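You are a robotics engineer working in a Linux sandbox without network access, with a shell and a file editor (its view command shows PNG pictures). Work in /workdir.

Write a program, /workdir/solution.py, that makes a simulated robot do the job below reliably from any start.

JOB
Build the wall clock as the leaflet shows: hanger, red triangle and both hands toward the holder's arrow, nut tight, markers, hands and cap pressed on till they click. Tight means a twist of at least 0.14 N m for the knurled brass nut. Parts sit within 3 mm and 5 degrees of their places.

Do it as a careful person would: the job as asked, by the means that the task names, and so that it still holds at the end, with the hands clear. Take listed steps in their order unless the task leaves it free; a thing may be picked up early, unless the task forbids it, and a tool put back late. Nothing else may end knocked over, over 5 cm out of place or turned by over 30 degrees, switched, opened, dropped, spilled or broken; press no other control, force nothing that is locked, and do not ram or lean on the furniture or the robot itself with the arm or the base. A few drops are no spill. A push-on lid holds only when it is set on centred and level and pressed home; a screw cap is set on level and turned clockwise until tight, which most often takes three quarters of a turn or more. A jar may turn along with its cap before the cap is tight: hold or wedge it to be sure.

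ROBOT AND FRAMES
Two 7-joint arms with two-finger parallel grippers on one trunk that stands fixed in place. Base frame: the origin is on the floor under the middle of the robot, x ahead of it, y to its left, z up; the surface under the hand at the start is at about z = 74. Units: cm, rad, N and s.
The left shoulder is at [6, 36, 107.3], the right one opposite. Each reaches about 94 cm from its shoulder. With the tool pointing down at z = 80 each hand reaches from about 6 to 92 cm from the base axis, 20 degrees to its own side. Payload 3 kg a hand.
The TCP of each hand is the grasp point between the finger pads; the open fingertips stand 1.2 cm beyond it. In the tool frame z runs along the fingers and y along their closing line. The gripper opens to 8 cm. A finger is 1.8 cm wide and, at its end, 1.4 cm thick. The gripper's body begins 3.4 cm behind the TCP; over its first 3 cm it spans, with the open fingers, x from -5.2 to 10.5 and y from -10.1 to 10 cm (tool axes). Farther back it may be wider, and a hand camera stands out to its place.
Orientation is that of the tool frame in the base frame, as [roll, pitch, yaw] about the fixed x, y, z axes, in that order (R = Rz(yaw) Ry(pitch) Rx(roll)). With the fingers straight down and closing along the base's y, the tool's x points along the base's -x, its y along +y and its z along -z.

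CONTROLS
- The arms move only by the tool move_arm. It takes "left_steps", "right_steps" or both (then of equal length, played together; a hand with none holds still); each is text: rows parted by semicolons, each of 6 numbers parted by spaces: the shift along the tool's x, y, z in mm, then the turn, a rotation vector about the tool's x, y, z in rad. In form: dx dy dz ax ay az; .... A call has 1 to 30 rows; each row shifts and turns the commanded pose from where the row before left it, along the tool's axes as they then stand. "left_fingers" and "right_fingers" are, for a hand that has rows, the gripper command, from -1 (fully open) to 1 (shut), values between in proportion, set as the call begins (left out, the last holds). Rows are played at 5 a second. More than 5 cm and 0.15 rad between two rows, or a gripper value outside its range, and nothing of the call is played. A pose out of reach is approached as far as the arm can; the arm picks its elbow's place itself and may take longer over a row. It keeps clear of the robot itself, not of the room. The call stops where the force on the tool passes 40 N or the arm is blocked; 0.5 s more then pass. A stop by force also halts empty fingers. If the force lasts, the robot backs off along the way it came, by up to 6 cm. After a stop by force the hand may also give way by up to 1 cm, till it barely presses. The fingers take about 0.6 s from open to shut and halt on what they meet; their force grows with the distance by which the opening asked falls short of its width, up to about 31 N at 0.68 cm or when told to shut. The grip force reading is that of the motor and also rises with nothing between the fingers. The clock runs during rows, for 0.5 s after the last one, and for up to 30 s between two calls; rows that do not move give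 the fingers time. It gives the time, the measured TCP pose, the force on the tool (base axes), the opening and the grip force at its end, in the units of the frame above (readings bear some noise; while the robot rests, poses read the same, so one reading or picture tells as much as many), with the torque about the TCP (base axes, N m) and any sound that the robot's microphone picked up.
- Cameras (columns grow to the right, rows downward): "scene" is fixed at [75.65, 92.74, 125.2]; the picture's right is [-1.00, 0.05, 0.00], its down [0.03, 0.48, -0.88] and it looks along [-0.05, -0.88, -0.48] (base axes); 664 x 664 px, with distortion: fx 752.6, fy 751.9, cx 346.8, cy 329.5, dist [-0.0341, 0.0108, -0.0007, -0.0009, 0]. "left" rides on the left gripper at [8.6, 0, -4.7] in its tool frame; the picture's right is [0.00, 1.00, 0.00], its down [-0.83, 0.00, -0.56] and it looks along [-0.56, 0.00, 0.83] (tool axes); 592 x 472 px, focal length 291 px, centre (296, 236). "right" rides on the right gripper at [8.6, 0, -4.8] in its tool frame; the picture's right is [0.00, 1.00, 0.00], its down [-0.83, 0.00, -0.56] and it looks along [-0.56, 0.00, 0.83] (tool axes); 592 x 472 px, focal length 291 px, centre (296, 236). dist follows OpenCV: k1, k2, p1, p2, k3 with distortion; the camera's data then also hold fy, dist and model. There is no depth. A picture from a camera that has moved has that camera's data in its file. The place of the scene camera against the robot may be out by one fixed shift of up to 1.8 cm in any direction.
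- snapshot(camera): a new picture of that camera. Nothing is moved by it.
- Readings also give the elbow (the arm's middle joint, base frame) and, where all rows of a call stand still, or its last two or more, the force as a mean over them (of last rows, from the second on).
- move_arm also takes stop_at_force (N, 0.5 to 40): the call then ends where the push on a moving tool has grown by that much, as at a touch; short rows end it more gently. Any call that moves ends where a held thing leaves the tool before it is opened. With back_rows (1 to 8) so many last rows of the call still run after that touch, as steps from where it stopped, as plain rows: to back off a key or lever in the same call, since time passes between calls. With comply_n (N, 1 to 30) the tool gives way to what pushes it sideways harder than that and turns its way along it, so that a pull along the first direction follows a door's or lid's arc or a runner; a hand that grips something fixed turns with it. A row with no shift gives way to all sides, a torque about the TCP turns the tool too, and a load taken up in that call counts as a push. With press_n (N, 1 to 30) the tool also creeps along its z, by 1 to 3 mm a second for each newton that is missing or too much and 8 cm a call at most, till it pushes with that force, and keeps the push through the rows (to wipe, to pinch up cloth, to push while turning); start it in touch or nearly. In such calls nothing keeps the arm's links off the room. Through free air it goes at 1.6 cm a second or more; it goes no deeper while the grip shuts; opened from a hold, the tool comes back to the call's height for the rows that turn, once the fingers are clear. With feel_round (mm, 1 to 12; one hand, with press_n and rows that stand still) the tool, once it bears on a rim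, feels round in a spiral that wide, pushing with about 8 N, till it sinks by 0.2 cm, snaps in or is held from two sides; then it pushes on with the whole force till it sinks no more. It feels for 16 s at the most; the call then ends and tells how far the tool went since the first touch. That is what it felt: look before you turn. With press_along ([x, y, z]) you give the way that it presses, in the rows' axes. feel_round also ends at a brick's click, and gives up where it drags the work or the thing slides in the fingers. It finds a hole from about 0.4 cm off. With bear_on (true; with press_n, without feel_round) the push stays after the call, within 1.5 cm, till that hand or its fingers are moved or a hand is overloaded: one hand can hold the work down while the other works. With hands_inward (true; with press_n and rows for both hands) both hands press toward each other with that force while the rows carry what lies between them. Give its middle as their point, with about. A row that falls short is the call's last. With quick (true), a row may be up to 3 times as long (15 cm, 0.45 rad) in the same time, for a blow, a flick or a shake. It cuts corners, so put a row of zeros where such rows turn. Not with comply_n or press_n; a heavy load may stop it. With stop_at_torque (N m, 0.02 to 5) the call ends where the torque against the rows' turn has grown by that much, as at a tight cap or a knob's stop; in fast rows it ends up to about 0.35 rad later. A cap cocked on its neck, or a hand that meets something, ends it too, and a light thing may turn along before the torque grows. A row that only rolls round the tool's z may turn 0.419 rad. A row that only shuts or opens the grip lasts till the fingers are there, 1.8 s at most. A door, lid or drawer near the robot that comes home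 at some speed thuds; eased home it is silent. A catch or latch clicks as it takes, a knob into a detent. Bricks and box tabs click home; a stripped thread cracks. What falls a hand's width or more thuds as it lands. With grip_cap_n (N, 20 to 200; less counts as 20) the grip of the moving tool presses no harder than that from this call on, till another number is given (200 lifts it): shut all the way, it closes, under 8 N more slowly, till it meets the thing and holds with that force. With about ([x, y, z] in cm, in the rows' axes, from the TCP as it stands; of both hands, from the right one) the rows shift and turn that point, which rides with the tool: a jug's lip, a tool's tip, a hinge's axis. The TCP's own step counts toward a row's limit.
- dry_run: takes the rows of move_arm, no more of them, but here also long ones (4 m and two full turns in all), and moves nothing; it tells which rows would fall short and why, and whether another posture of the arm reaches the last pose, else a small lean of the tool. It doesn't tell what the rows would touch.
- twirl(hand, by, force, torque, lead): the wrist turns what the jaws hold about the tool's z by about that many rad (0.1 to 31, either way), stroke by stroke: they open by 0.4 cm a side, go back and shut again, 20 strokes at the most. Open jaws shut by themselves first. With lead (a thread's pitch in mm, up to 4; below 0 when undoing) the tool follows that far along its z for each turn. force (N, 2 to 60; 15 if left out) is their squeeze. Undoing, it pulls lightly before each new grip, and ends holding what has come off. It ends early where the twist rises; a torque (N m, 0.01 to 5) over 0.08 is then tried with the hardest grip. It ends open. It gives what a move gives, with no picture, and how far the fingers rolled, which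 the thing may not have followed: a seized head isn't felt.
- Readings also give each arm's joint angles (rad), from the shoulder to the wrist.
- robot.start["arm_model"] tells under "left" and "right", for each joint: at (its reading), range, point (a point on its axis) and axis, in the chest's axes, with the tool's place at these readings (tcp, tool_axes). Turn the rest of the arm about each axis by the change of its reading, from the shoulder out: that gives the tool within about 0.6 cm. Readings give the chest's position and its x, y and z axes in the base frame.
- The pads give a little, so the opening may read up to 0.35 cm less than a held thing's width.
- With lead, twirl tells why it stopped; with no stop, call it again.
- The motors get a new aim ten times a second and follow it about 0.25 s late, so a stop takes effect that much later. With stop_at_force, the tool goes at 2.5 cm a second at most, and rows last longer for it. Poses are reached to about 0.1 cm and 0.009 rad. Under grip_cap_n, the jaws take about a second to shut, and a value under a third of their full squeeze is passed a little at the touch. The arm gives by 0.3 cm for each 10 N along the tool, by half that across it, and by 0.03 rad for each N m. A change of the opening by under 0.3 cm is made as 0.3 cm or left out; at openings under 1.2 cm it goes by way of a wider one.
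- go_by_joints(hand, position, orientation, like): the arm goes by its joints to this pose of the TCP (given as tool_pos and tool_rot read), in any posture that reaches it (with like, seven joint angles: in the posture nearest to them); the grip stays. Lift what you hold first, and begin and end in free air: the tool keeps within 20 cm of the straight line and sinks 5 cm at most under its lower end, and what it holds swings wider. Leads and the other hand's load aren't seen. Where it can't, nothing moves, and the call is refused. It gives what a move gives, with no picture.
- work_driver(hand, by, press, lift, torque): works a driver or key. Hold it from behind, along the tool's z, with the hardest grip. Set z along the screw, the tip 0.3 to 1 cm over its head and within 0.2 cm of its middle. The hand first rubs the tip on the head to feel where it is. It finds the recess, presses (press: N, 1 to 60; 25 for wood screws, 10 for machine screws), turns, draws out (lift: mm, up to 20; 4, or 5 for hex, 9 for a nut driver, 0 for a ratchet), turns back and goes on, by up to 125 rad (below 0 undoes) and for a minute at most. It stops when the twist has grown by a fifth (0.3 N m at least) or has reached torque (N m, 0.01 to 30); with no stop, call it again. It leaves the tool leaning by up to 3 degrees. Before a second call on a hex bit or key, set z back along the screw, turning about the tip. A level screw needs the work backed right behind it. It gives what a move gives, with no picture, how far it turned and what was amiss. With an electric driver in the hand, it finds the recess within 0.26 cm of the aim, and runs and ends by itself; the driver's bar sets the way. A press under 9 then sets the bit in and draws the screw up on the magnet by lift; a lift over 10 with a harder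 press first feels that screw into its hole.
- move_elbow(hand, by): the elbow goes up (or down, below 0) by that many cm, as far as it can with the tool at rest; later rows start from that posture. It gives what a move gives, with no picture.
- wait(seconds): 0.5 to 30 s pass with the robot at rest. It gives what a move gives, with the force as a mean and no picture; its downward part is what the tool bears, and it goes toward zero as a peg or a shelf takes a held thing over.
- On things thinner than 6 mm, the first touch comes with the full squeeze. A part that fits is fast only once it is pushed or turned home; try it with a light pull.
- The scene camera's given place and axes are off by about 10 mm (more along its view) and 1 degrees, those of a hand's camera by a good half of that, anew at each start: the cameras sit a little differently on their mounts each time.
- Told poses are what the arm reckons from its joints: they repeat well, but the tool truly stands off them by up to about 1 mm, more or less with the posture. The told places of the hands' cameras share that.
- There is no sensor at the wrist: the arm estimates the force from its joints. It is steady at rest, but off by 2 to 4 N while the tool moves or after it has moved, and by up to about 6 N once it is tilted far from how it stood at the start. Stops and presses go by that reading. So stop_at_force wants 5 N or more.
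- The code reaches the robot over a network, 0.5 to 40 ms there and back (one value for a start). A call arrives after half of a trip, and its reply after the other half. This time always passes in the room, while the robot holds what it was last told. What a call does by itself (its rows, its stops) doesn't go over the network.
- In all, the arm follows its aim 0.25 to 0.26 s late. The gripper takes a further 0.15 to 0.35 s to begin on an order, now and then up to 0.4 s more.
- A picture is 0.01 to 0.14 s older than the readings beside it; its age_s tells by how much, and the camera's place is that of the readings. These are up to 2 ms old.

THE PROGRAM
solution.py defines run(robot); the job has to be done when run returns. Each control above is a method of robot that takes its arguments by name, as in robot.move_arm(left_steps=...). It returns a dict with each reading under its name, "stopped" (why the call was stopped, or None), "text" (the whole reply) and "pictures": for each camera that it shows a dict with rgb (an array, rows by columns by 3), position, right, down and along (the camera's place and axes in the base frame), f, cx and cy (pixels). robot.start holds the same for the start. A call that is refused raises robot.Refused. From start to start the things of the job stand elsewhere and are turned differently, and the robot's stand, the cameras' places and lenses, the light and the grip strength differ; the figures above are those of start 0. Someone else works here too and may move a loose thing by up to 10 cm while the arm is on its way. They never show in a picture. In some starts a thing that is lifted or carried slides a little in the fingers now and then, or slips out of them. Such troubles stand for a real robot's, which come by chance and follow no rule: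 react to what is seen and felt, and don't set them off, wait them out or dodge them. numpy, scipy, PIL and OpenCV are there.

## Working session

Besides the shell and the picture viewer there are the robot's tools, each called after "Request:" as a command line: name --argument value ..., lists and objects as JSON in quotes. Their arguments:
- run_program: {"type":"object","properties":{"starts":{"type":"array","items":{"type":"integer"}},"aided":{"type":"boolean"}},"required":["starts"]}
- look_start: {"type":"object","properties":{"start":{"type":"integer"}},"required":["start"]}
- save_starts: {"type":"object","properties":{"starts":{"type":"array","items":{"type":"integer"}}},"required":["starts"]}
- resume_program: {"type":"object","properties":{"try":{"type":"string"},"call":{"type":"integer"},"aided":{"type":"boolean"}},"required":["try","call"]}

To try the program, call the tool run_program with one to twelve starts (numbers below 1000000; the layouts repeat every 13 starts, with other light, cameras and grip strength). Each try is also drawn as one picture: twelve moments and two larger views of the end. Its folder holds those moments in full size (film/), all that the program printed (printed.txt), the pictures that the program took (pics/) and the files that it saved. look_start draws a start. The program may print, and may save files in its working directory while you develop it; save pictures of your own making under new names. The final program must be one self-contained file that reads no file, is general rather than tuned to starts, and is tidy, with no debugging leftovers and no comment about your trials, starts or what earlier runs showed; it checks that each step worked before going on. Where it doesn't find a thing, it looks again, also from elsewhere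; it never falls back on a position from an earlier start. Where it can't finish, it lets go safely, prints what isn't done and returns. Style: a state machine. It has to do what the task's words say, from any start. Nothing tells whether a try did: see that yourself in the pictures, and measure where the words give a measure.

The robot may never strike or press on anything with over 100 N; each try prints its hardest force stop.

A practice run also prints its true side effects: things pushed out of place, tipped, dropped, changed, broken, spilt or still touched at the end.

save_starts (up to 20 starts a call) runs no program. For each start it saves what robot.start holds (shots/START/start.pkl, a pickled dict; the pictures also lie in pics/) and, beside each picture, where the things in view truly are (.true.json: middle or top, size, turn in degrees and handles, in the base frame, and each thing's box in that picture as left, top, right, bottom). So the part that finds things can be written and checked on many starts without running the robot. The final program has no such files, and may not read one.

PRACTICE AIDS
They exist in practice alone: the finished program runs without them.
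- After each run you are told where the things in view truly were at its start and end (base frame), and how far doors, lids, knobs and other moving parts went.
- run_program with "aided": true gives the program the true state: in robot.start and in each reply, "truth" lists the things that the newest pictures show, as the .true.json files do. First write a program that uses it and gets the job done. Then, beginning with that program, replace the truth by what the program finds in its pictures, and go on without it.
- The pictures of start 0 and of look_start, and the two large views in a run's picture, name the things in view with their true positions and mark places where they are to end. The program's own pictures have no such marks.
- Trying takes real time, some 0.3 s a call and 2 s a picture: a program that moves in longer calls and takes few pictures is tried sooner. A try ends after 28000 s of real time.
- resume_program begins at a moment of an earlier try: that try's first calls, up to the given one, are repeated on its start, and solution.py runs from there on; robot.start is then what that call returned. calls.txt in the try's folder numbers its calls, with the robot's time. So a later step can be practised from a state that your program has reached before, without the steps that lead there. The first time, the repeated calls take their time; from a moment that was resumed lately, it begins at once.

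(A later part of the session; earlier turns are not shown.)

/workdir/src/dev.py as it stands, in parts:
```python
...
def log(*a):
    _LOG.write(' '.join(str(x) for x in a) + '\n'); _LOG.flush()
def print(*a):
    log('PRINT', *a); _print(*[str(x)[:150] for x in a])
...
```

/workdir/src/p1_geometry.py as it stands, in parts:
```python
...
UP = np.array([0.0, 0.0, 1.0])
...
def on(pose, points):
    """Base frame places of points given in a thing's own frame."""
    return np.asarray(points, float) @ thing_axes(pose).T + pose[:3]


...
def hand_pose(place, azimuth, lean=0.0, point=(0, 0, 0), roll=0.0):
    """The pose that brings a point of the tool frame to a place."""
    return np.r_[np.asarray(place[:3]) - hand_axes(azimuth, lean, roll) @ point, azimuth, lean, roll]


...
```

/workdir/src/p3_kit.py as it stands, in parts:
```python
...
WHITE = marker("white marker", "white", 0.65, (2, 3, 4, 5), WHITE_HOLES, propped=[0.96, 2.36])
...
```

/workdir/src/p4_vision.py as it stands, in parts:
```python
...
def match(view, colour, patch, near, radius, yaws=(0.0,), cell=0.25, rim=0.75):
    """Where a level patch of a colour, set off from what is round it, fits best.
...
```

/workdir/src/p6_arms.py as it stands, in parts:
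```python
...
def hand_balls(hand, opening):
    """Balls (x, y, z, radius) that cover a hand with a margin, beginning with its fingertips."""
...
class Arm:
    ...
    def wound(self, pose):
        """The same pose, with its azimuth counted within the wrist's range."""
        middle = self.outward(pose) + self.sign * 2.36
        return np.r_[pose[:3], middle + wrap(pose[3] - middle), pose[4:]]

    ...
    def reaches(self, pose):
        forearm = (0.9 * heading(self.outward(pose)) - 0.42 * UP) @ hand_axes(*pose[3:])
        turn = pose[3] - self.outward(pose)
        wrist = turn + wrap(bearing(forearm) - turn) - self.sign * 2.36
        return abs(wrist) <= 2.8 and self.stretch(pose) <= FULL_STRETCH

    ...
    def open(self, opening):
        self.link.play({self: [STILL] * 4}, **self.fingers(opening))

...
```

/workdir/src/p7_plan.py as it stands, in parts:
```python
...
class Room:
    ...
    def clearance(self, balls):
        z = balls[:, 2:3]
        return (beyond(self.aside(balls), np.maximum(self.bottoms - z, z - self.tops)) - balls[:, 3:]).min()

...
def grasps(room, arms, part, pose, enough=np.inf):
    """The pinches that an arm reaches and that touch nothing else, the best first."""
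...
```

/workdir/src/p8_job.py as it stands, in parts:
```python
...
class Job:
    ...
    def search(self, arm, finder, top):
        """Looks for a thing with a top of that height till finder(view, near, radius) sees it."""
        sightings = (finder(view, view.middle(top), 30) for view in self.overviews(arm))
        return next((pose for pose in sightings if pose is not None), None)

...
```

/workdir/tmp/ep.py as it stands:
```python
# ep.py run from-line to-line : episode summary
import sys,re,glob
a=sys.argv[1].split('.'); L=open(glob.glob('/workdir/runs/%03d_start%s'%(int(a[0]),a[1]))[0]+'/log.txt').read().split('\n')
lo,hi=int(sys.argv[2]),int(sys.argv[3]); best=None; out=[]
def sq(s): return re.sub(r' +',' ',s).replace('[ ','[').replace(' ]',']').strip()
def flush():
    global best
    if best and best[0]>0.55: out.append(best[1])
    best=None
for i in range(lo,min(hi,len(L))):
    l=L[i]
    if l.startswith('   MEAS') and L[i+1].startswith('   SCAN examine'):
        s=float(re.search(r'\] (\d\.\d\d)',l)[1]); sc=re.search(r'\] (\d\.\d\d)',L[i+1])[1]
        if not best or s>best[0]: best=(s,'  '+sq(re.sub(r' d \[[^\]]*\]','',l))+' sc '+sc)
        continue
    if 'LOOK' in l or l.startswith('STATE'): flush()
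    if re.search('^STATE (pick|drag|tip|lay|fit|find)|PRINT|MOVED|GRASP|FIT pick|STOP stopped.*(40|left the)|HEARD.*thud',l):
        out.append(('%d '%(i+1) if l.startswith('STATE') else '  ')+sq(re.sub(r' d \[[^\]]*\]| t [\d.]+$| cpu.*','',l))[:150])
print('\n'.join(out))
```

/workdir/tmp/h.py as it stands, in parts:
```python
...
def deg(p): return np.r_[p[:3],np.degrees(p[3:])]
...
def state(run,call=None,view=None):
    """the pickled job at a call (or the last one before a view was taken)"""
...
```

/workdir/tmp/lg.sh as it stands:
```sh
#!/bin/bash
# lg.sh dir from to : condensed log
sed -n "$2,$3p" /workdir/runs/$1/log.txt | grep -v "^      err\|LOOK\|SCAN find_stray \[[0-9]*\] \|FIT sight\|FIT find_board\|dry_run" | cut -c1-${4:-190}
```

```bash
cd /workdir && python tmp/ep.py 57.34 1496 4000 | cut -c1-150 | grep -v "FIT pick" | head -150
```

```text
1506 STATE find_part white marker call 872
  MEAS [232, 233] [60.05 33.1 0.57 -33.48 43.64 37.5] 0.80 T marker [60.2, 33.1, 74.6] -46.0 55 sc 0.62
  MEAS [239, 240] [60.05 33.05 0.52 -33.48 43.64 37.5] 0.81 T marker [60.2, 33.1, 74.6] -46.0 55 sc 0.64
  GRASP left [60.38 33.35 1.46 37.5 17.19 0.] lean after 1.26 w 1.3 2.6 [0. 0. 2.]
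  MEAS [244, 245] [60.09 33.11 0.6 -33.48 43.64 37.5] 0.83 T marker [60.2, 33.1, 74.6] -46.0 55 sc 0.63
1588 STATE pick_part white marker call 926
1602 STATE lay_down white marker call 934
1610 STATE find_part white marker call 940
  MOVED small white marker [59.7, 29.2, 74.7] -147.0 90
  GRASP left [60.22 28.54 1.46 127.5 37.86 -0.] lean after -0.91 w 1.3 2.6 [0. 0. 2.]
  MEAS [249, 250] [59.59 29.36 0.68 71.4 54.79 -52.5] 0.66 T marker [59.7, 29.2, 74.7] -147.0 90 sc 0.50
1631 STATE pick_part white marker call 950
1646 STATE lay_down white marker call 958
1653 STATE find_part white marker call 963
  MOVED small white marker [60.1, 30.9, 74.7] -11.0 90
  GRASP left [60.16 31.46 1.3 75. 6.26 0.] lean after 1.68 w 1.3 2.6 [0. 0. 2.]
  MEAS [254, 255] [60. 30.84 0.68 -86.93 23.29 75.] 0.81 T marker [60.1, 30.9, 74.7] -11.0 90 sc 0.52
1674 STATE pick_part white marker call 973
1688 STATE lay_down white marker call 981
1695 STATE find_part white marker call 986
  MEAS [259, 260] [60.27 33.28 0.7 -11.75 89.23 7.5] 0.88 T marker [60.4, 33.2, 74.7] -80.0 90 sc 0.60
  MEAS [264, 265] [60.29 33.21 0.67 -23.29 86.93 15.] 0.75 T marker [60.4, 33.2, 74.7] -80.0 90 sc 0.52
  MEAS [269, 270] [60.28 33.27 0.7 -11.75 89.23 7.5] 0.82 T marker [60.4, 33.2, 74.7] -80.0 90 sc 0.52
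  MEAS [293, 294] [60.28 33.25 0.64 -11.75 89.23 7.5] 0.84 T marker [60.4, 33.2, 74.7] -80.0 90 sc 0.57
  GRASP left [78.2 19.09 5.85 158.87 -28.38 -0.] lean after 0.98 w 1.3 2.6 [0. 0. 2.]
  MEAS [298, 299] [79.08 18.75 4.94 -30.47 -78.84 150.] 0.75 T marker [79.0, 18.8, 79.0] -108.0 90 sc 0.57
1839 STATE pick_part white marker call 1078
  MOVED small white marker [69.6, 21.9, 80.9] 114.0 5
  MOVED small white marker [69.4, 22.0, 79.5] 114.0 5
1869 STATE fit_part white marker call 1093
  MOVED small white marker [69.5, 22.0, 78.9] 114.0 5
  PRINT white marker: the white marker does not go on
1948 STATE lay_down white marker call 1131
1955 STATE find_part white marker call 1136
  MOVED small white marker [62.2, 31.4, 74.9] 84.0 180
  GRASP left [61.91 31.32 1.46 195.01 -31.66 0.02] lean after 2.59 w 1.3 2.6 [0. 0. 2.]
  MEAS [315, 316] [62.19 31.4 1.04 -0. 179.94 0.] 0.93 T marker [62.2, 31.4, 74.9] 84.0 180 sc 0.77
1983 STATE pick_part white marker call 1151
  PRINT white marker: the left arm was stopped: stopped in row 5 (left hand): the force on the tool changed by as much as was asked; the commanded pos
1995 STATE find_part white marker call 1157
  MOVED small white marker [60.3, 33.3, 74.6] -81.0 90
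  GRASP left [62.28 31.43 1.31 30. -7.49 -0.03] lean after 3.01 w 1.3 2.6 [0. 0. 2.]
  MEAS [321, 322] [62.22 31.39 1.09 -0. 179.94 0.] 0.94 T marker [62.2, 31.4, 74.9] 84.0 180 sc 0.75
2021 STATE pick_part white marker call 1170
  PRINT white marker: the left arm was stopped: stopped in row 5 (left hand): the force on the tool changed by as much as was asked; the commanded pos
2033 STATE find_part white marker call 1176
  MEAS [327, 328] [62.2 31.4 1.06 -0. 179.94 0.] 0.95 T marker [62.2, 31.4, 74.9] 84.0 180 sc 0.76
  MEAS [334, 335] [62.2 31.4 1.05 -0. 179.94 0.] 0.90 T marker [62.2, 31.4, 74.9] 84.0 180 sc 0.76
  MEAS [341, 342] [62.21 31.4 1.1 -0. 179.94 0.] 0.94 T marker [62.2, 31.4, 74.9] 84.0 180 sc 0.78
  GRASP left [62.15 31.19 1.44 255.02 -23.6 0.06] lean after 2.73 w 1.3 2.6 [0. 0. 2.]
2108 STATE pick_part white marker call 1223
2126 STATE lay_down white marker call 1234
2134 STATE find_part white marker call 1240
  MOVED small white marker [59.8, 29.9, 74.7] -60.0 90
  MEAS [348, 349] [59.65 29.88 0.66 -45. 77.94 30.] 0.87 T marker [59.8, 29.9, 74.7] -60.0 90 sc 0.56
  MEAS [350, 351] [60.26 33.3 0.66 -11.75 89.23 7.5] 0.84 T marker [60.4, 33.3, 74.6] -81.0 90 sc 0.59
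  MEAS [355, 356] [60.24 33.32 0.66 -11.75 89.23 7.5] 0.86 T marker [60.4, 33.3, 74.6] -81.0 90 sc 0.64
  MEAS [357, 358] [59.61 29.86 0.64 -45. 77.94 30.] 0.83 T marker [59.8, 29.9, 74.7] -60.0 90 sc 0.45
  MEAS [362, 363] [59.66 29.9 0.67 -45. 77.94 30.] 0.82 T marker [59.8, 29.9, 74.7] -60.0 90 sc 0.53
  MEAS [364, 365] [60.23 33.3 0.67 -14.27 91.37 15.] 0.85 T marker [60.4, 33.3, 74.6] -81.0 90 sc 0.61
  GRASP left [60.33 30.27 1.33 30. -9.79 -0.] lean after 1.40 w 1.3 2.6 [0. 0. 2.]
2243 STATE pick_part white marker call 1298
2257 STATE lay_down white marker call 1306
2264 STATE find_part white marker call 1311
  MEAS [371, 372] [60.12 30.04 0.7 -45. 77.94 30.] 0.88 T marker [60.3, 30.1, 74.7] 120.0 90 sc 0.52
  MEAS [376, 377] [60.27 33.34 0.69 -11.75 89.23 7.5] 0.85 T marker [60.4, 33.3, 74.6] -81.0 90 sc 0.56
  MEAS [378, 379] [60.12 30.03 0.68 -45. 77.94 30.] 0.90 T marker [60.3, 30.1, 74.7] 120.0 90 sc 0.52
  MEAS [383, 384] [60.27 33.33 0.69 -11.75 89.23 7.5] 0.85 T marker [60.4, 33.3, 74.6] -81.0 90 sc 0.57
  MEAS [385, 386] [60.1 30.01 0.67 -45. 77.94 30.] 0.85 T marker [60.3, 30.1, 74.7] 120.0 90 sc 0.53
2349 STATE drag_part white marker call 1355
2359 STATE find_part white marker call 1362
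  MEAS [391, 392] [60.25 33.34 0.65 -11.75 89.23 7.5] 0.89 T marker [60.4, 33.3, 74.6] -81.0 90 sc 0.59
  MEAS [393, 394] [59.67 30.01 0.53 -38.89 38.89 45.] 0.82 T marker [59.8, 30.1, 74.6] 0.0 55 sc 0.63
  MEAS [398, 399] [59.62 30.06 0.53 -33.48 43.64 37.5] 0.75 T marker [59.8, 30.1, 74.6] 0.0 55 sc 0.56
  MEAS [403, 404] [59.67 30.03 0.55 -38.89 38.89 45.] 0.76 T marker [59.8, 30.1, 74.6] 0.0 55 sc 0.59
  GRASP left [60.35 30.67 1.81 238.22 42.03 -11.04] lean after -0.21 w 1.3 2.6 [0. 0. 2.]
2441 STATE pick_part white marker call 1408
  MOVED small white marker [77.2, 21.5, 81.2] 132.0 2
  MOVED small white marker [76.9, 21.8, 79.7] 132.0 5
2471 STATE fit_part white marker call 1424
  MOVED small white marker [77.0, 21.7, 78.6] 132.0 0
2482 STATE find_part white marker call 1428
  GRASP left [62.88 -17.18 3.12 -43.71 20.05 -0.] lean after 0.35 w 1.3 2.6 [0. 0. 2.]
2485 STATE pick_part white marker call 1429
  PRINT INJECT white marker 17 21 [76.99 6.61 6.17 0.23 -0.47 -52.31]
  PRINT white marker: injected drop
2503 STATE find_part white marker call 1439
  MOVED small white marker [77.0, 6.6, 79.2] -52.0 0
  GRASP right [76.73 6.23 5.86 -119.45 -51.91 0.7] lean after 2.24 w 1.3 2.6 [0. 0. 2.]
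  MEAS [416, 417] [76.95 6.61 5.05 0. 0. 0.] 0.82 T marker [77.0, 6.6, 79.2] -52.0 0 sc 0.52
2529 STATE pick_part white marker call 1452
  PRINT white marker: the white marker is no longer where it was
2537 STATE find_part white marker call 1455
  GRASP right [76.55 6.49 5.9 -164.55 -49.14 0.61] lean after 2.31 w 1.3 2.6 [0. 0. 2.]
  MEAS [421, 422] [76.95 6.59 5.84 0.02 178.45 0.] 0.80 T marker [77.0, 6.6, 79.2] -52.0 0 sc 0.72
2561 STATE pick_part white marker call 1467
  PRINT white marker: the white marker is no longer where it was
2569 STATE find_part white marker call 1470
  MEAS [426, 427] [76.96 6.6 5.84 -0.05 179.99 0.] 0.82 T marker [77.0, 6.6, 79.2] -52.0 0 sc 0.69
  MEAS [435, 436] [76.96 6.61 5.09 0. 0. 0.] 0.90 T marker [77.0, 6.6, 79.2] -52.0 0 sc 0.56
  MEAS [440, 441] [76.94 6.62 5.09 0. 0. 0.] 0.81 T marker [77.0, 6.6, 79.2] -52.0 0 sc 0.54
  GRASP right [76.71 6.74 6. -209.99 -31.61 -0.01] lean after 2.59 w 1.3 2.6 [0. 0. 2.]
2646 STATE pick_part white marker call 1519
  PRINT white marker: the white marker is no longer where it was
2655 STATE find_part white marker call 1523
  MEAS [449, 450] [76.94 6.6 5.83 105.59 -141.32 -142.5] 0.83 T marker [77.0, 6.6, 79.2] -52.0 0 sc 0.69
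  MEAS [458, 459] [76.95 6.62 5.1 0. 0. 0.] 0.86 T marker [77.0, 6.6, 79.2] -52.0 0 sc 0.56
  MEAS [463, 464] [76.94 6.6 5.87 -163.4 68.57 67.5] 0.80 T marker [77.0, 6.6, 79.2] -52.0 0 sc 0.66
2729 STATE drag_part white marker call 1570
  PRINT white marker: the white marker can't be reached
2732 STATE find_part white marker call 1570
  MEAS [471, 472] [76.96 6.62 5.9 107.32 -139.64 -142.5] 0.79 T marker [77.0, 6.6, 79.2] -52.0 0 sc 0.69
  MEAS [480, 481] [76.96 6.61 5.07 0. 0. 0.] 0.86 T marker [77.0, 6.6, 79.2] -52.0 0 sc 0.56
  MEAS [485, 486] [76.96 6.62 5.91 108.04 -139.91 -142.5] 0.81 T marker [77.0, 6.6, 79.2] -52.0 0 sc 0.70
  GRASP left [76.96 6.91 6.06 89.8 -31.6 -0.41] lean after 2.59 w 1.3 2.6 [0. 0. 2.]
2808 STATE pick_part white marker call 1618
2820 STATE lay_down white marker call 1625
2827 STATE find_part white marker call 1630
  GRASP left [60.26 29.29 1.46 120. 38.96 -0.] lean after -1.68 w 1.3 2.6 [0. 0. 2.]
  MEAS [494, 495] [59.98 29.77 1.08 117.1 67.61 -60.] 0.87 T marker [60.1, 29.7, 74.9] 67.0 136 sc 0.69
2845 STATE pick_part white marker call 1638
2860 STATE lay_down white marker call 1647
2867 STATE find_part white marker call 1652
  MOVED small white marker [82.3, 44.0, 74.7] 78.0 90
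  GRASP left [60.63 33.51 1.3 67.5 6.26 0.] lean after 1.68 w 1.3 2.6 [0. 0. 2.]
  MEAS [499, 500] [60.39 32.92 0.67 -83.15 34.44 67.5] 0.87 T marker [60.5, 33.0, 74.7] 156.0 90 sc 0.54
2888 STATE pick_part white marker call 1662
2903 STATE lay_down white marker call 1671
2910 STATE find_part white marker call 1676
  GRASP left [61.01 33.48 1.3 22.5 6.26 0.] lean after 1.68 w 1.3 2.6 [0. 0. 2.]
  MEAS [504, 505] [60.43 33.23 0.69 -34.44 83.15 22.5] 0.89 T marker [60.6, 33.3, 74.7] 114.0 90 sc 0.57
2930 STATE pick_part white marker call 1686
2945 STATE lay_down white marker call 1695
2952 STATE find_part white marker call 1700
  MOVED small white marker [60.1, 32.6, 74.6] -156.0 55
  MEAS [509, 510] [60.16 32.56 0.6 -43.64 -33.48 127.5] 0.84 T marker [60.1, 32.6, 74.6] -156.0 55 sc 0.64
  MEAS [514, 515] [60.12 32.5 0.56 -43.64 -33.48 127.5] 0.83 T marker [60.1, 32.6, 74.6] -156.0 55 sc 0.68
  GRASP left [59.69 33.01 1.82 117.5 -5.8 -12.3] lean after 0.84 w 1.3 2.6 [0. 0. 2.]
  MEAS [519, 520] [60.16 32.52 0.58 -43.64 -33.48 127.5] 0.81 T marker [60.1, 32.6, 74.6] -156.0 55 sc 0.66
3012 STATE pick_part white marker call 1733
3038 STATE fit_part white marker call 1747
3048 STATE find_part white marker call 1751
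  GRASP left [67.23 -15.92 3.12 -43.77 20.05 -0.] lean after 0.35 w 1.3 2.6 [0. 0. 2.]
3053 STATE pick_part white marker call 1754
  MOVED small white marker [79.6, 11.0, 81.4] -49.0 1
  MOVED small white marker [79.7, 11.0, 79.7] -49.0 0
3079 STATE fit_part white marker call 1767
  MOVED small white marker [79.7, 11.0, 78.6] -49.0 0
3090 STATE find_part white marker call 1771
  GRASP right [64.18 -21.32 3.12 16.23 20.05 -0.] lean after 0.35 w 1.3 2.6 [0. 0. 2.]
```

```bash
cd /workdir && cat > tmp/t4.py <<'E'
exec(open('tmp/h.py').read())
job=state('57.34',call=769); b=job.bench
print('stand',b.stand,'dial',b.dial,'holder',b.holder,{t.name:p for t,p in b.trays.items()})
pose=np.r_[60.76,33.46,0.67,np.radians([-45,77.94,30.])]
room=b.room()
t=time.time(); G=grasps(room,job.arms[::-1],WHITE,pose); print(len(G),time.time()-t)
for g in G[:8]: print(g.hold.arm.side,deg(g.hand),g.hold.lean)
for lean in (-0.33,-0.4,-0.47):
    h=hand_pose(on(pose,0.5*UP)+[0,0,.6],np.radians(30),lean); B=hand_balls(h,2.6)
    print(lean,room.clearance(B),room.clearance(B[20:]),job.left.reaches(job.left.wound(h)))
E
python tmp/t4.py
```

```text
stand [65.948 41.624  7.109  0.001  0.003 -0.15 ] dial [73.065 14.997  4.396  0.     0.001 -0.049] holder [74.157 15.015  0.907  0.     0.     0.001] {'parts board': array([ 80.849, -15.454,   0.856,   0.   ,   0.   ,   4.665]), 'marker block': array([ 64.55 , -14.517,   1.479,   0.   ,   0.   ,  -1.287])}
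57 0.9657549858093262
left [61.309 33.777  1.3   30.001  6.259 -0.   ] 1.6800000000000002
left [61.276 33.758  1.339 30.001 10.27  -0.   ] 1.75
left [61.244 33.739  1.375 30.001 14.28  -0.   ] 1.8200000000000003
left [61.366 33.755  1.471 29.805  2.24   5.004] 1.6100000000000003
left [61.212 33.721  1.405 30.001 18.291 -0.   ] 1.8900000000000001
left [61.333 33.736  1.519 29.453  6.235  5.03 ] 1.6800000000000002
left [61.285 33.818  1.519 30.548  6.235 -5.03 ] 1.6800000000000002
left [61.18  33.703  1.429 30.001 22.302 -0.   ] 1.96
-0.33 -1.8466071252444878 -1.8466071252444878 True
-0.4 -1.7561111172979071 -1.7561111172979071 True
-0.47 -1.6785410335851467 -1.6785410335851467 True
```

```bash
cd /workdir && tmp/lg.sh 057_start34 1068 1092 200
```

```text
   #629 l 8 [ 61.93 -13.17   3.12] F [0.2 2.8 2. ] tz -0.06 op 1.15 35.8 grip_cap_n=200 left=1.0
   #630 l 4 [ 61.98 -13.17   5.11] F [-0.4  2.2  2.1] tz -0.21 op 1.15 36.2
STATE carry_part white marker call 630 t 1129.1
   #631 l 23 [79.95 18.64  8.67] F [0.  1.4 2.2] tz -0.23 op 1.15 36.1
PRINT INJECT white marker 22 23 [ 79.9   18.64   7.04  -0.46   0.22 -43.09]
   #632 l 4 [79.95 18.63  8.68] F [0.2 1.7 1.5] tz -0.3 op 2.25 0.1 left=0.43
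PRINT white marker: injected drop
STATE recover white marker call 632 t 1136.4
   #633 l 4 [79.93 18.63 12.63] F [0.3 3.  1.7] tz -0.27 op 2.25 0.1
STATE check_part white marker call 633 t 1137.8
   MOVED small white marker [79.0, 18.8, 79.0] -108.0 90
   SCAN find_on_seat [152] [80.07 18.57  4.47  0.    0.   -1.36] 0.29 T marker [79.0, 18.8, 79.0] -108.0 90
   FIT find_on_seat [152] [80.03 18.58  4.5  -0.2   0.83 -1.36] d [-0.05  0.01  0.03 -0.2   0.83  0.  ] 0.40 T marker [79.0, 18.8, 79.0] -108.0 90
   #635 l 7 [75.7  19.58 12.64] F [0.  1.6 3.8] tz -0.12 op 8.0 0.1 left=-1.0
   #637 l 14 [80.73 19.15 13.78] F [1.1 0.2 1.2] tz 0.01 op 8.0 0.0 left=-1.0
   SCAN find_on_seat [153, 154] [79.88 18.56  4.6   0.    0.   -1.37] 0.35 T marker [79.0, 18.8, 79.0] -108.0 90
   FIT find_on_seat [153, 154] [79.84 18.59  4.84 -0.15 -0.93 -1.37] d [-0.04  0.03  0.24 -0.15 -0.93  0.  ] 0.49 T marker [79.0, 18.8, 79.0] -108.0 90
STATE find_part white marker call 638 t 1143.8
   #639 l 19 [58.99 66.08 23.54] F [1.  0.6 1.6] tz -0.18 op 8.0 0.0
   #640 r 19 [ 61.58 -10.14  35.13] F [-0.3 -0.8 -1.1] tz -0.01 op 7.95 0.0 right=-1.0
```

```bash
cd /workdir && cat > tmp/t5.py <<'E'
import re,glob,collections,numpy as np
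S=collections.defaultdict(list)
for f in sorted(glob.glob('runs/0[45]*/log.txt')):
    if int(f[5:8])<46: continue
    L=open(f).read().split('\n'); st=None
    for i,l in enumerate(L):
        if l.startswith('STATE'): st=re.match(r'STATE (\w+) (.*) call',l).groups()
        if 'FIT find_on_seat' in l:
            n=l.split(']')[0].count(',')+1
            sup=float(re.search(r'\] (\d\.\d\d)',l)[1]); sc=float(re.search(r'\] (\d\.\d\d)',L[i-1])[1]) if 'SCAN' in L[i-1] else -1
            S[st+(n,)].append((sup,sc,f[5:16],i+1,l[l.find(' T '):] if ' T ' in l else ''))
for k,v in sorted(S.items()):
    v.sort(); print(k,len(v),'median %.2f %.2f'%(np.median([x[0] for x in v]),np.median([x[1] for x in v])))
    for x in v[:(9 if 'marker' in k[1] else 3)]:
        if x[0]<0.66: print('      ',x)
E
python tmp/t5.py
```

```text
('check_part', 'cap', 1) 6 median 0.86 0.67
       (0.41, 0.05, '051_start31', 3082, ' T dial [72.8, 15.1, 77.8] -91.0 0')
('check_part', 'cap', 2) 1 median 0.51 0.00
       (0.51, 0.0, '051_start31', 3089, ' T spacer [72.9, 15.0, 77.1] 94.0 0')
('check_part', 'gold marker', 1) 28 median 0.77 0.62
       (0.44, 0.33, '051_start27', 1173, ' T marker [65.2, 15.3, 78.6] 2.0 0')
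('check_part', 'gold marker', 2) 1 median 0.82 0.62
('check_part', 'hour hand', 1) 7 median 0.90 0.60
       (0.43, 0.09, '051_start28', 2156, ' T nut [73.1, 15.0, 78.9] -36.0 0')
('check_part', 'hour hand', 2) 1 median 0.39 0.06
       (0.39, 0.06, '051_start28', 2163, ' T spacer [73.0, 14.9, 77.1] -66.0 0')
('check_part', 'minute hand', 1) 7 median 0.90 0.74
('check_part', 'nut', 1) 8 median 0.75 0.57
('check_part', 'red spacer', 1) 9 median 0.82 0.64
('check_part', 'washer', 1) 7 median 0.81 0.64
('check_part', 'white marker', 1) 55 median 0.82 0.52
       (0.4, 0.29, '057_start34', 1082, ' T marker [79.0, 18.8, 79.0] -108.0 90')
('check_part', 'white marker', 2) 1 median 0.49 0.35
       (0.49, 0.35, '057_start34', 1089, ' T marker [79.0, 18.8, 79.0] -108.0 90')
('inspect', 'last inspection', 2) 65 median 0.76 0.51
       (0.58, 0.36, '051_start27', 2479, ' T marker [79.8, 18.8, 78.5] -57.0 0')
       (0.61, 0.41, '051_start27', 2467, ' T marker [65.2, 15.1, 78.5] 5.0 0')
       (0.62, 0.55, '057_start33', 3215, ' T marker [65.2, 15.1, 78.5] -130.0 0')
```

```bash
cd /workdir && tmp/lg.sh 057_start34 1839 1948 165 | grep -v "err\|SCAN"
```

```text
STATE pick_part white marker call 1078 t 2061.8
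   #1079 l 23 [78.18 19.12 10.78] F [-0.3  1.6  3.3] tz -0.18 op 2.6 0.2 left=0.35
   FIT pick_part [300] [ 78.86  18.85   5.04 -30.47 -78.84 150.  ] d [-0.23  0.1  -0.01  0.    0.    0.  ] 0.67 T marker [79.0, 18.8, 79.0] -108.0 90
   #1081 l 5 [78.01 19.19  7.8 ] F [-0.3  1.7  2.3] tz 0.06 op 2.6 0.1
   FIT pick_part [300, 301] [ 78.87  18.85   5.03 -30.47 -78.84 150.  ] d [-0.03 -0.02 -0.01  0.    0.    0.  ] 0.59 T marker [79.0, 18.8, 79.0] -108.0 90
   #1083 l 6 [78.04 19.21  6.12] F [0.1 2.  2.2] tz 0.18 op 2.6 0.0 stop_at_force=12
   #1084 l 5 [78.03 19.19  5.81] F [-0.4  1.9  1.4] tz 0.03 op 2.6 0.1 stop_at_force=5
   #1085 l 8 [78.03 19.19  5.82] F [-0.1  2.   1.7] tz 0.08 op 1.15 36.1 grip_cap_n=200 left=1.0
   #1086 l 4 [78.02 19.16  7.8 ] F [0.3 2.4 2.8] tz -0.18 op 1.15 36.2
STATE carry_part white marker call 1086 t 2078.2
   #1088 l 30 [68.78 22.1   8.12] F [-2.   1.1  3. ] tz -0.25 op 1.15 35.6
   #1089 l 2 [68.77 22.1   8.09] F [-1.6  1.7  2.9] tz -0.19 op 1.15 35.8
   MOVED small white marker [69.6, 21.9, 80.9] 114.0 5
   MEAS [302] [ 69.56  21.94   7.19   0.38  -0.13 -21.43] d [ 0.03 -0.    0.    0.    0.    0.  ] 0.96 T marker [69.6, 21.9, 80.9] 114.0 5
   #1091 l 4 [68.62 22.14  6.61] F [-1.   1.3  4. ] tz -0.26 op 1.15 35.7
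   MOVED small white marker [69.4, 22.0, 79.5] 114.0 5
   MEAS [303] [ 69.42  21.96   5.71   0.06  -0.23 -21.92] d [ 0.01 -0.    0.    0.    0.    0.  ] 0.98 T marker [69.4, 22.0, 79.5] 114.0 5
   #1093 l 3 [68.77 22.2   6.39] F [-0.9  1.6  3.9] tz -0.07 op 1.15 36.1
STATE fit_part white marker call 1093 t 2090.4
   #1094 l 9 [68.74 22.18  5.8 ] F [-2.8  1.5  4.1] tz -0.16 op 1.15 36.4 stop_at_force=6 STOP stopped in row 9 (left hand): the force on the tool changed by as much
   #1095 l 2 [68.73 22.18  6.1 ] F [-2.3  1.9  2.6] tz -0.24 op 1.15 36.2
   MOVED small white marker [69.5, 22.0, 78.9] 114.0 5
   MEAS [304] [ 69.52  22.02   5.19  -0.11   0.33 -21.9 ] d [-0.    0.02  0.    0.    0.    0.  ] 0.98 T marker [69.5, 22.0, 78.9] 114.0 5
   #1097 l 3 [68.72 22.18  6.1 ] F [-2.4  2.   2.9] tz -0.04 op 1.15 35.8
   #1098 l 7 [68.64 22.12  5.81] F [-1.3  2.6  3.9] tz 0.03 op 1.15 35.9 stop_at_force=6 STOP stopped in row 7 (left hand): the force on the tool changed by as much 
   #1099 l 2 [68.64 22.13  6.08] F [-1.9  1.6  2.8] tz -0.1 op 1.15 35.6
   MEAS [305] [ 69.44  21.94   5.18   0.07  -0.18 -21.86] d [ 0.01 -0.03  0.    0.    0.    0.  ] 0.98 T marker [69.4, 22.0, 78.9] 114.0 4
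   #1101 l 3 [68.75 22.17  6.09] F [-1.5  1.8  3.3] tz -0.1 op 1.15 35.6
   #1102 l 7 [68.72 22.11  5.79] F [-1.4  2.5  4.7] tz -0.07 op 1.15 36.1 stop_at_force=6 STOP stopped in row 7 (left hand): the force on the tool changed by as much
   #1103 l 2 [68.7  22.13  6.15] F [-0.6  1.6  3.2] tz -0.1 op 1.15 36.0
   MEAS [306] [ 69.48  21.93   5.25   0.09  -0.12 -21.92] d [-0.02 -0.01  0.    0.    0.    0.  ] 0.98 T marker [69.5, 21.9, 79.0] 114.0 4
   #1105 l 3 [68.59 22.13  6.06] F [0.1 1.2 3.5] tz -0.16 op 1.15 36.2
   #1106 l 7 [68.56 22.15  5.79] F [-0.9  1.3  6. ] tz -0.24 op 1.15 35.3 stop_at_force=6 STOP stopped in row 7 (left hand): the force on the tool changed by as much
   #1107 l 2 [68.58 22.16  6.09] F [-0.6  1.9  3.7] tz -0.18 op 1.15 35.9
   MEAS [307] [ 69.35  21.99   5.19   0.06  -0.23 -21.92] d [-0.01  0.04  0.    0.    0.    0.  ] 0.98 T marker [69.4, 22.0, 78.9] 114.0 4
   #1109 l 3 [68.77 22.13  6.  ] F [-0.5  3.   2.9] tz -0.28 op 1.15 36.5
   #1110 l 6 [68.75 22.13  5.81] F [-0.7  1.9  3.9] tz -0.18 op 1.15 35.9 stop_at_force=6 STOP stopped in row 6 (left hand): the force on the tool changed by as much
   #1111 l 2 [68.74 22.15  6.16] F [-1.1  1.4  3.5] tz -0.21 op 1.15 36.6
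   MEAS [308] [ 69.51  21.94   5.26   0.09  -0.12 -21.86] d [ 0.01 -0.04  0.    0.    0.    0.  ] 0.98 T marker [69.5, 22.0, 79.0] 114.0 4
   #1113 l 3 [68.51 22.13  6.07] F [-0.9  1.7  3.1] tz -0.26 op 1.15 36.0
   #1114 l 7 [68.5  22.14  5.78] F [-2.4  3.2  4.5] tz 0.12 op 1.15 35.7 stop_at_force=6 STOP stopped in row 6 (left hand): the force on the tool changed by as much 
   #1115 l 2 [68.49 22.15  6.17] F [-1.4  2.5  3.2] tz -0.3 op 1.15 36.2
   MEAS [309] [ 69.26  21.97   5.27   0.07  -0.18 -21.92] d [-0.    0.03  0.    0.    0.    0.  ] 0.98 T marker [69.3, 22.0, 79.0] 114.0 4
   #1117 l 3 [68.5  22.17  6.12] F [0.3 0.9 3.3] tz -0.31 op 1.15 35.9
   #1118 l 7 [68.46 22.17  5.78] F [-1.3  1.4  3.9] tz -0.21 op 1.12 36.2 stop_at_force=6 STOP stopped in row 6 (left hand): the force on the tool changed by as much
   #1119 l 2 [68.46 22.19  6.08] F [ 0.4 -0.4  2.5] tz 0.06 op 1.12 35.8
   MEAS [310] [ 69.26  22.     5.18  -0.02  -0.15 -21.44] d [ 0.03 -0.02  0.    0.    0.    0.  ] 0.98 T marker [69.3, 22.0, 78.9] 114.0 2
   #1121 l 3 [68.41 22.17  6.11] F [0.9 0.6 3.5] tz -0.12 op 1.12 36.1
   #1122 l 7 [68.39 22.15  5.8 ] F [-1.3  2.3  4.5] tz -0.17 op 1.12 36.2 stop_at_force=6 STOP stopped in row 6 (left hand): the force on the tool changed by as much
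   #1123 l 2 [68.41 22.13  6.12] F [-1.8  1.5  4.1] tz -0.13 op 1.12 36.0
   MEAS [311] [ 69.21  21.95   5.22   0.08  -0.18 -21.4 ] d [-0.01  0.01  0.    0.    0.    0.  ] 0.98 T marker [69.2, 22.0, 79.0] 114.0 2
   #1125 l 3 [68.75 22.08  6.04] F [-2.4  2.5  4.1] tz 0.05 op 1.12 36.1
   #1126 l 6 [68.69 22.09  5.81] F [-2.7  2.1  4.2] tz -0.03 op 1.12 36.2 stop_at_force=6 STOP stopped in row 5 (left hand): the force on the tool changed by as much
   #1127 l 2 [68.75 22.06  6.17] F [-1.3  1.   3.6] tz 0.0 op 1.12 35.9
   MEAS [312] [ 69.57  21.87   5.26  -0.08   0.33 -21.91] d [0.03 0.   0.   0.   0.   0.  ] 0.96 T marker [69.6, 21.9, 79.0] 114.0 3
   #1129 l 3 [68.36 22.11  6.05] F [0.6 0.7 3.1] tz -0.27 op 1.12 36.0
   #1130 l 6 [68.35 22.16  5.78] F [-1.6  2.8  4. ] tz -0.04 op 1.12 35.7 stop_at_force=6 STOP stopped in row 6 (left hand): the force on the tool changed by as much
PRINT white marker: the white marker does not go on
STATE recover white marker call 1130 t 2128.4
   #1131 l 3 [68.32 22.16  7.21] F [-2.   1.2  3.3] tz -0.32 op 1.12 35.5
STATE lay_down white marker call 1131 t 2129.5
```

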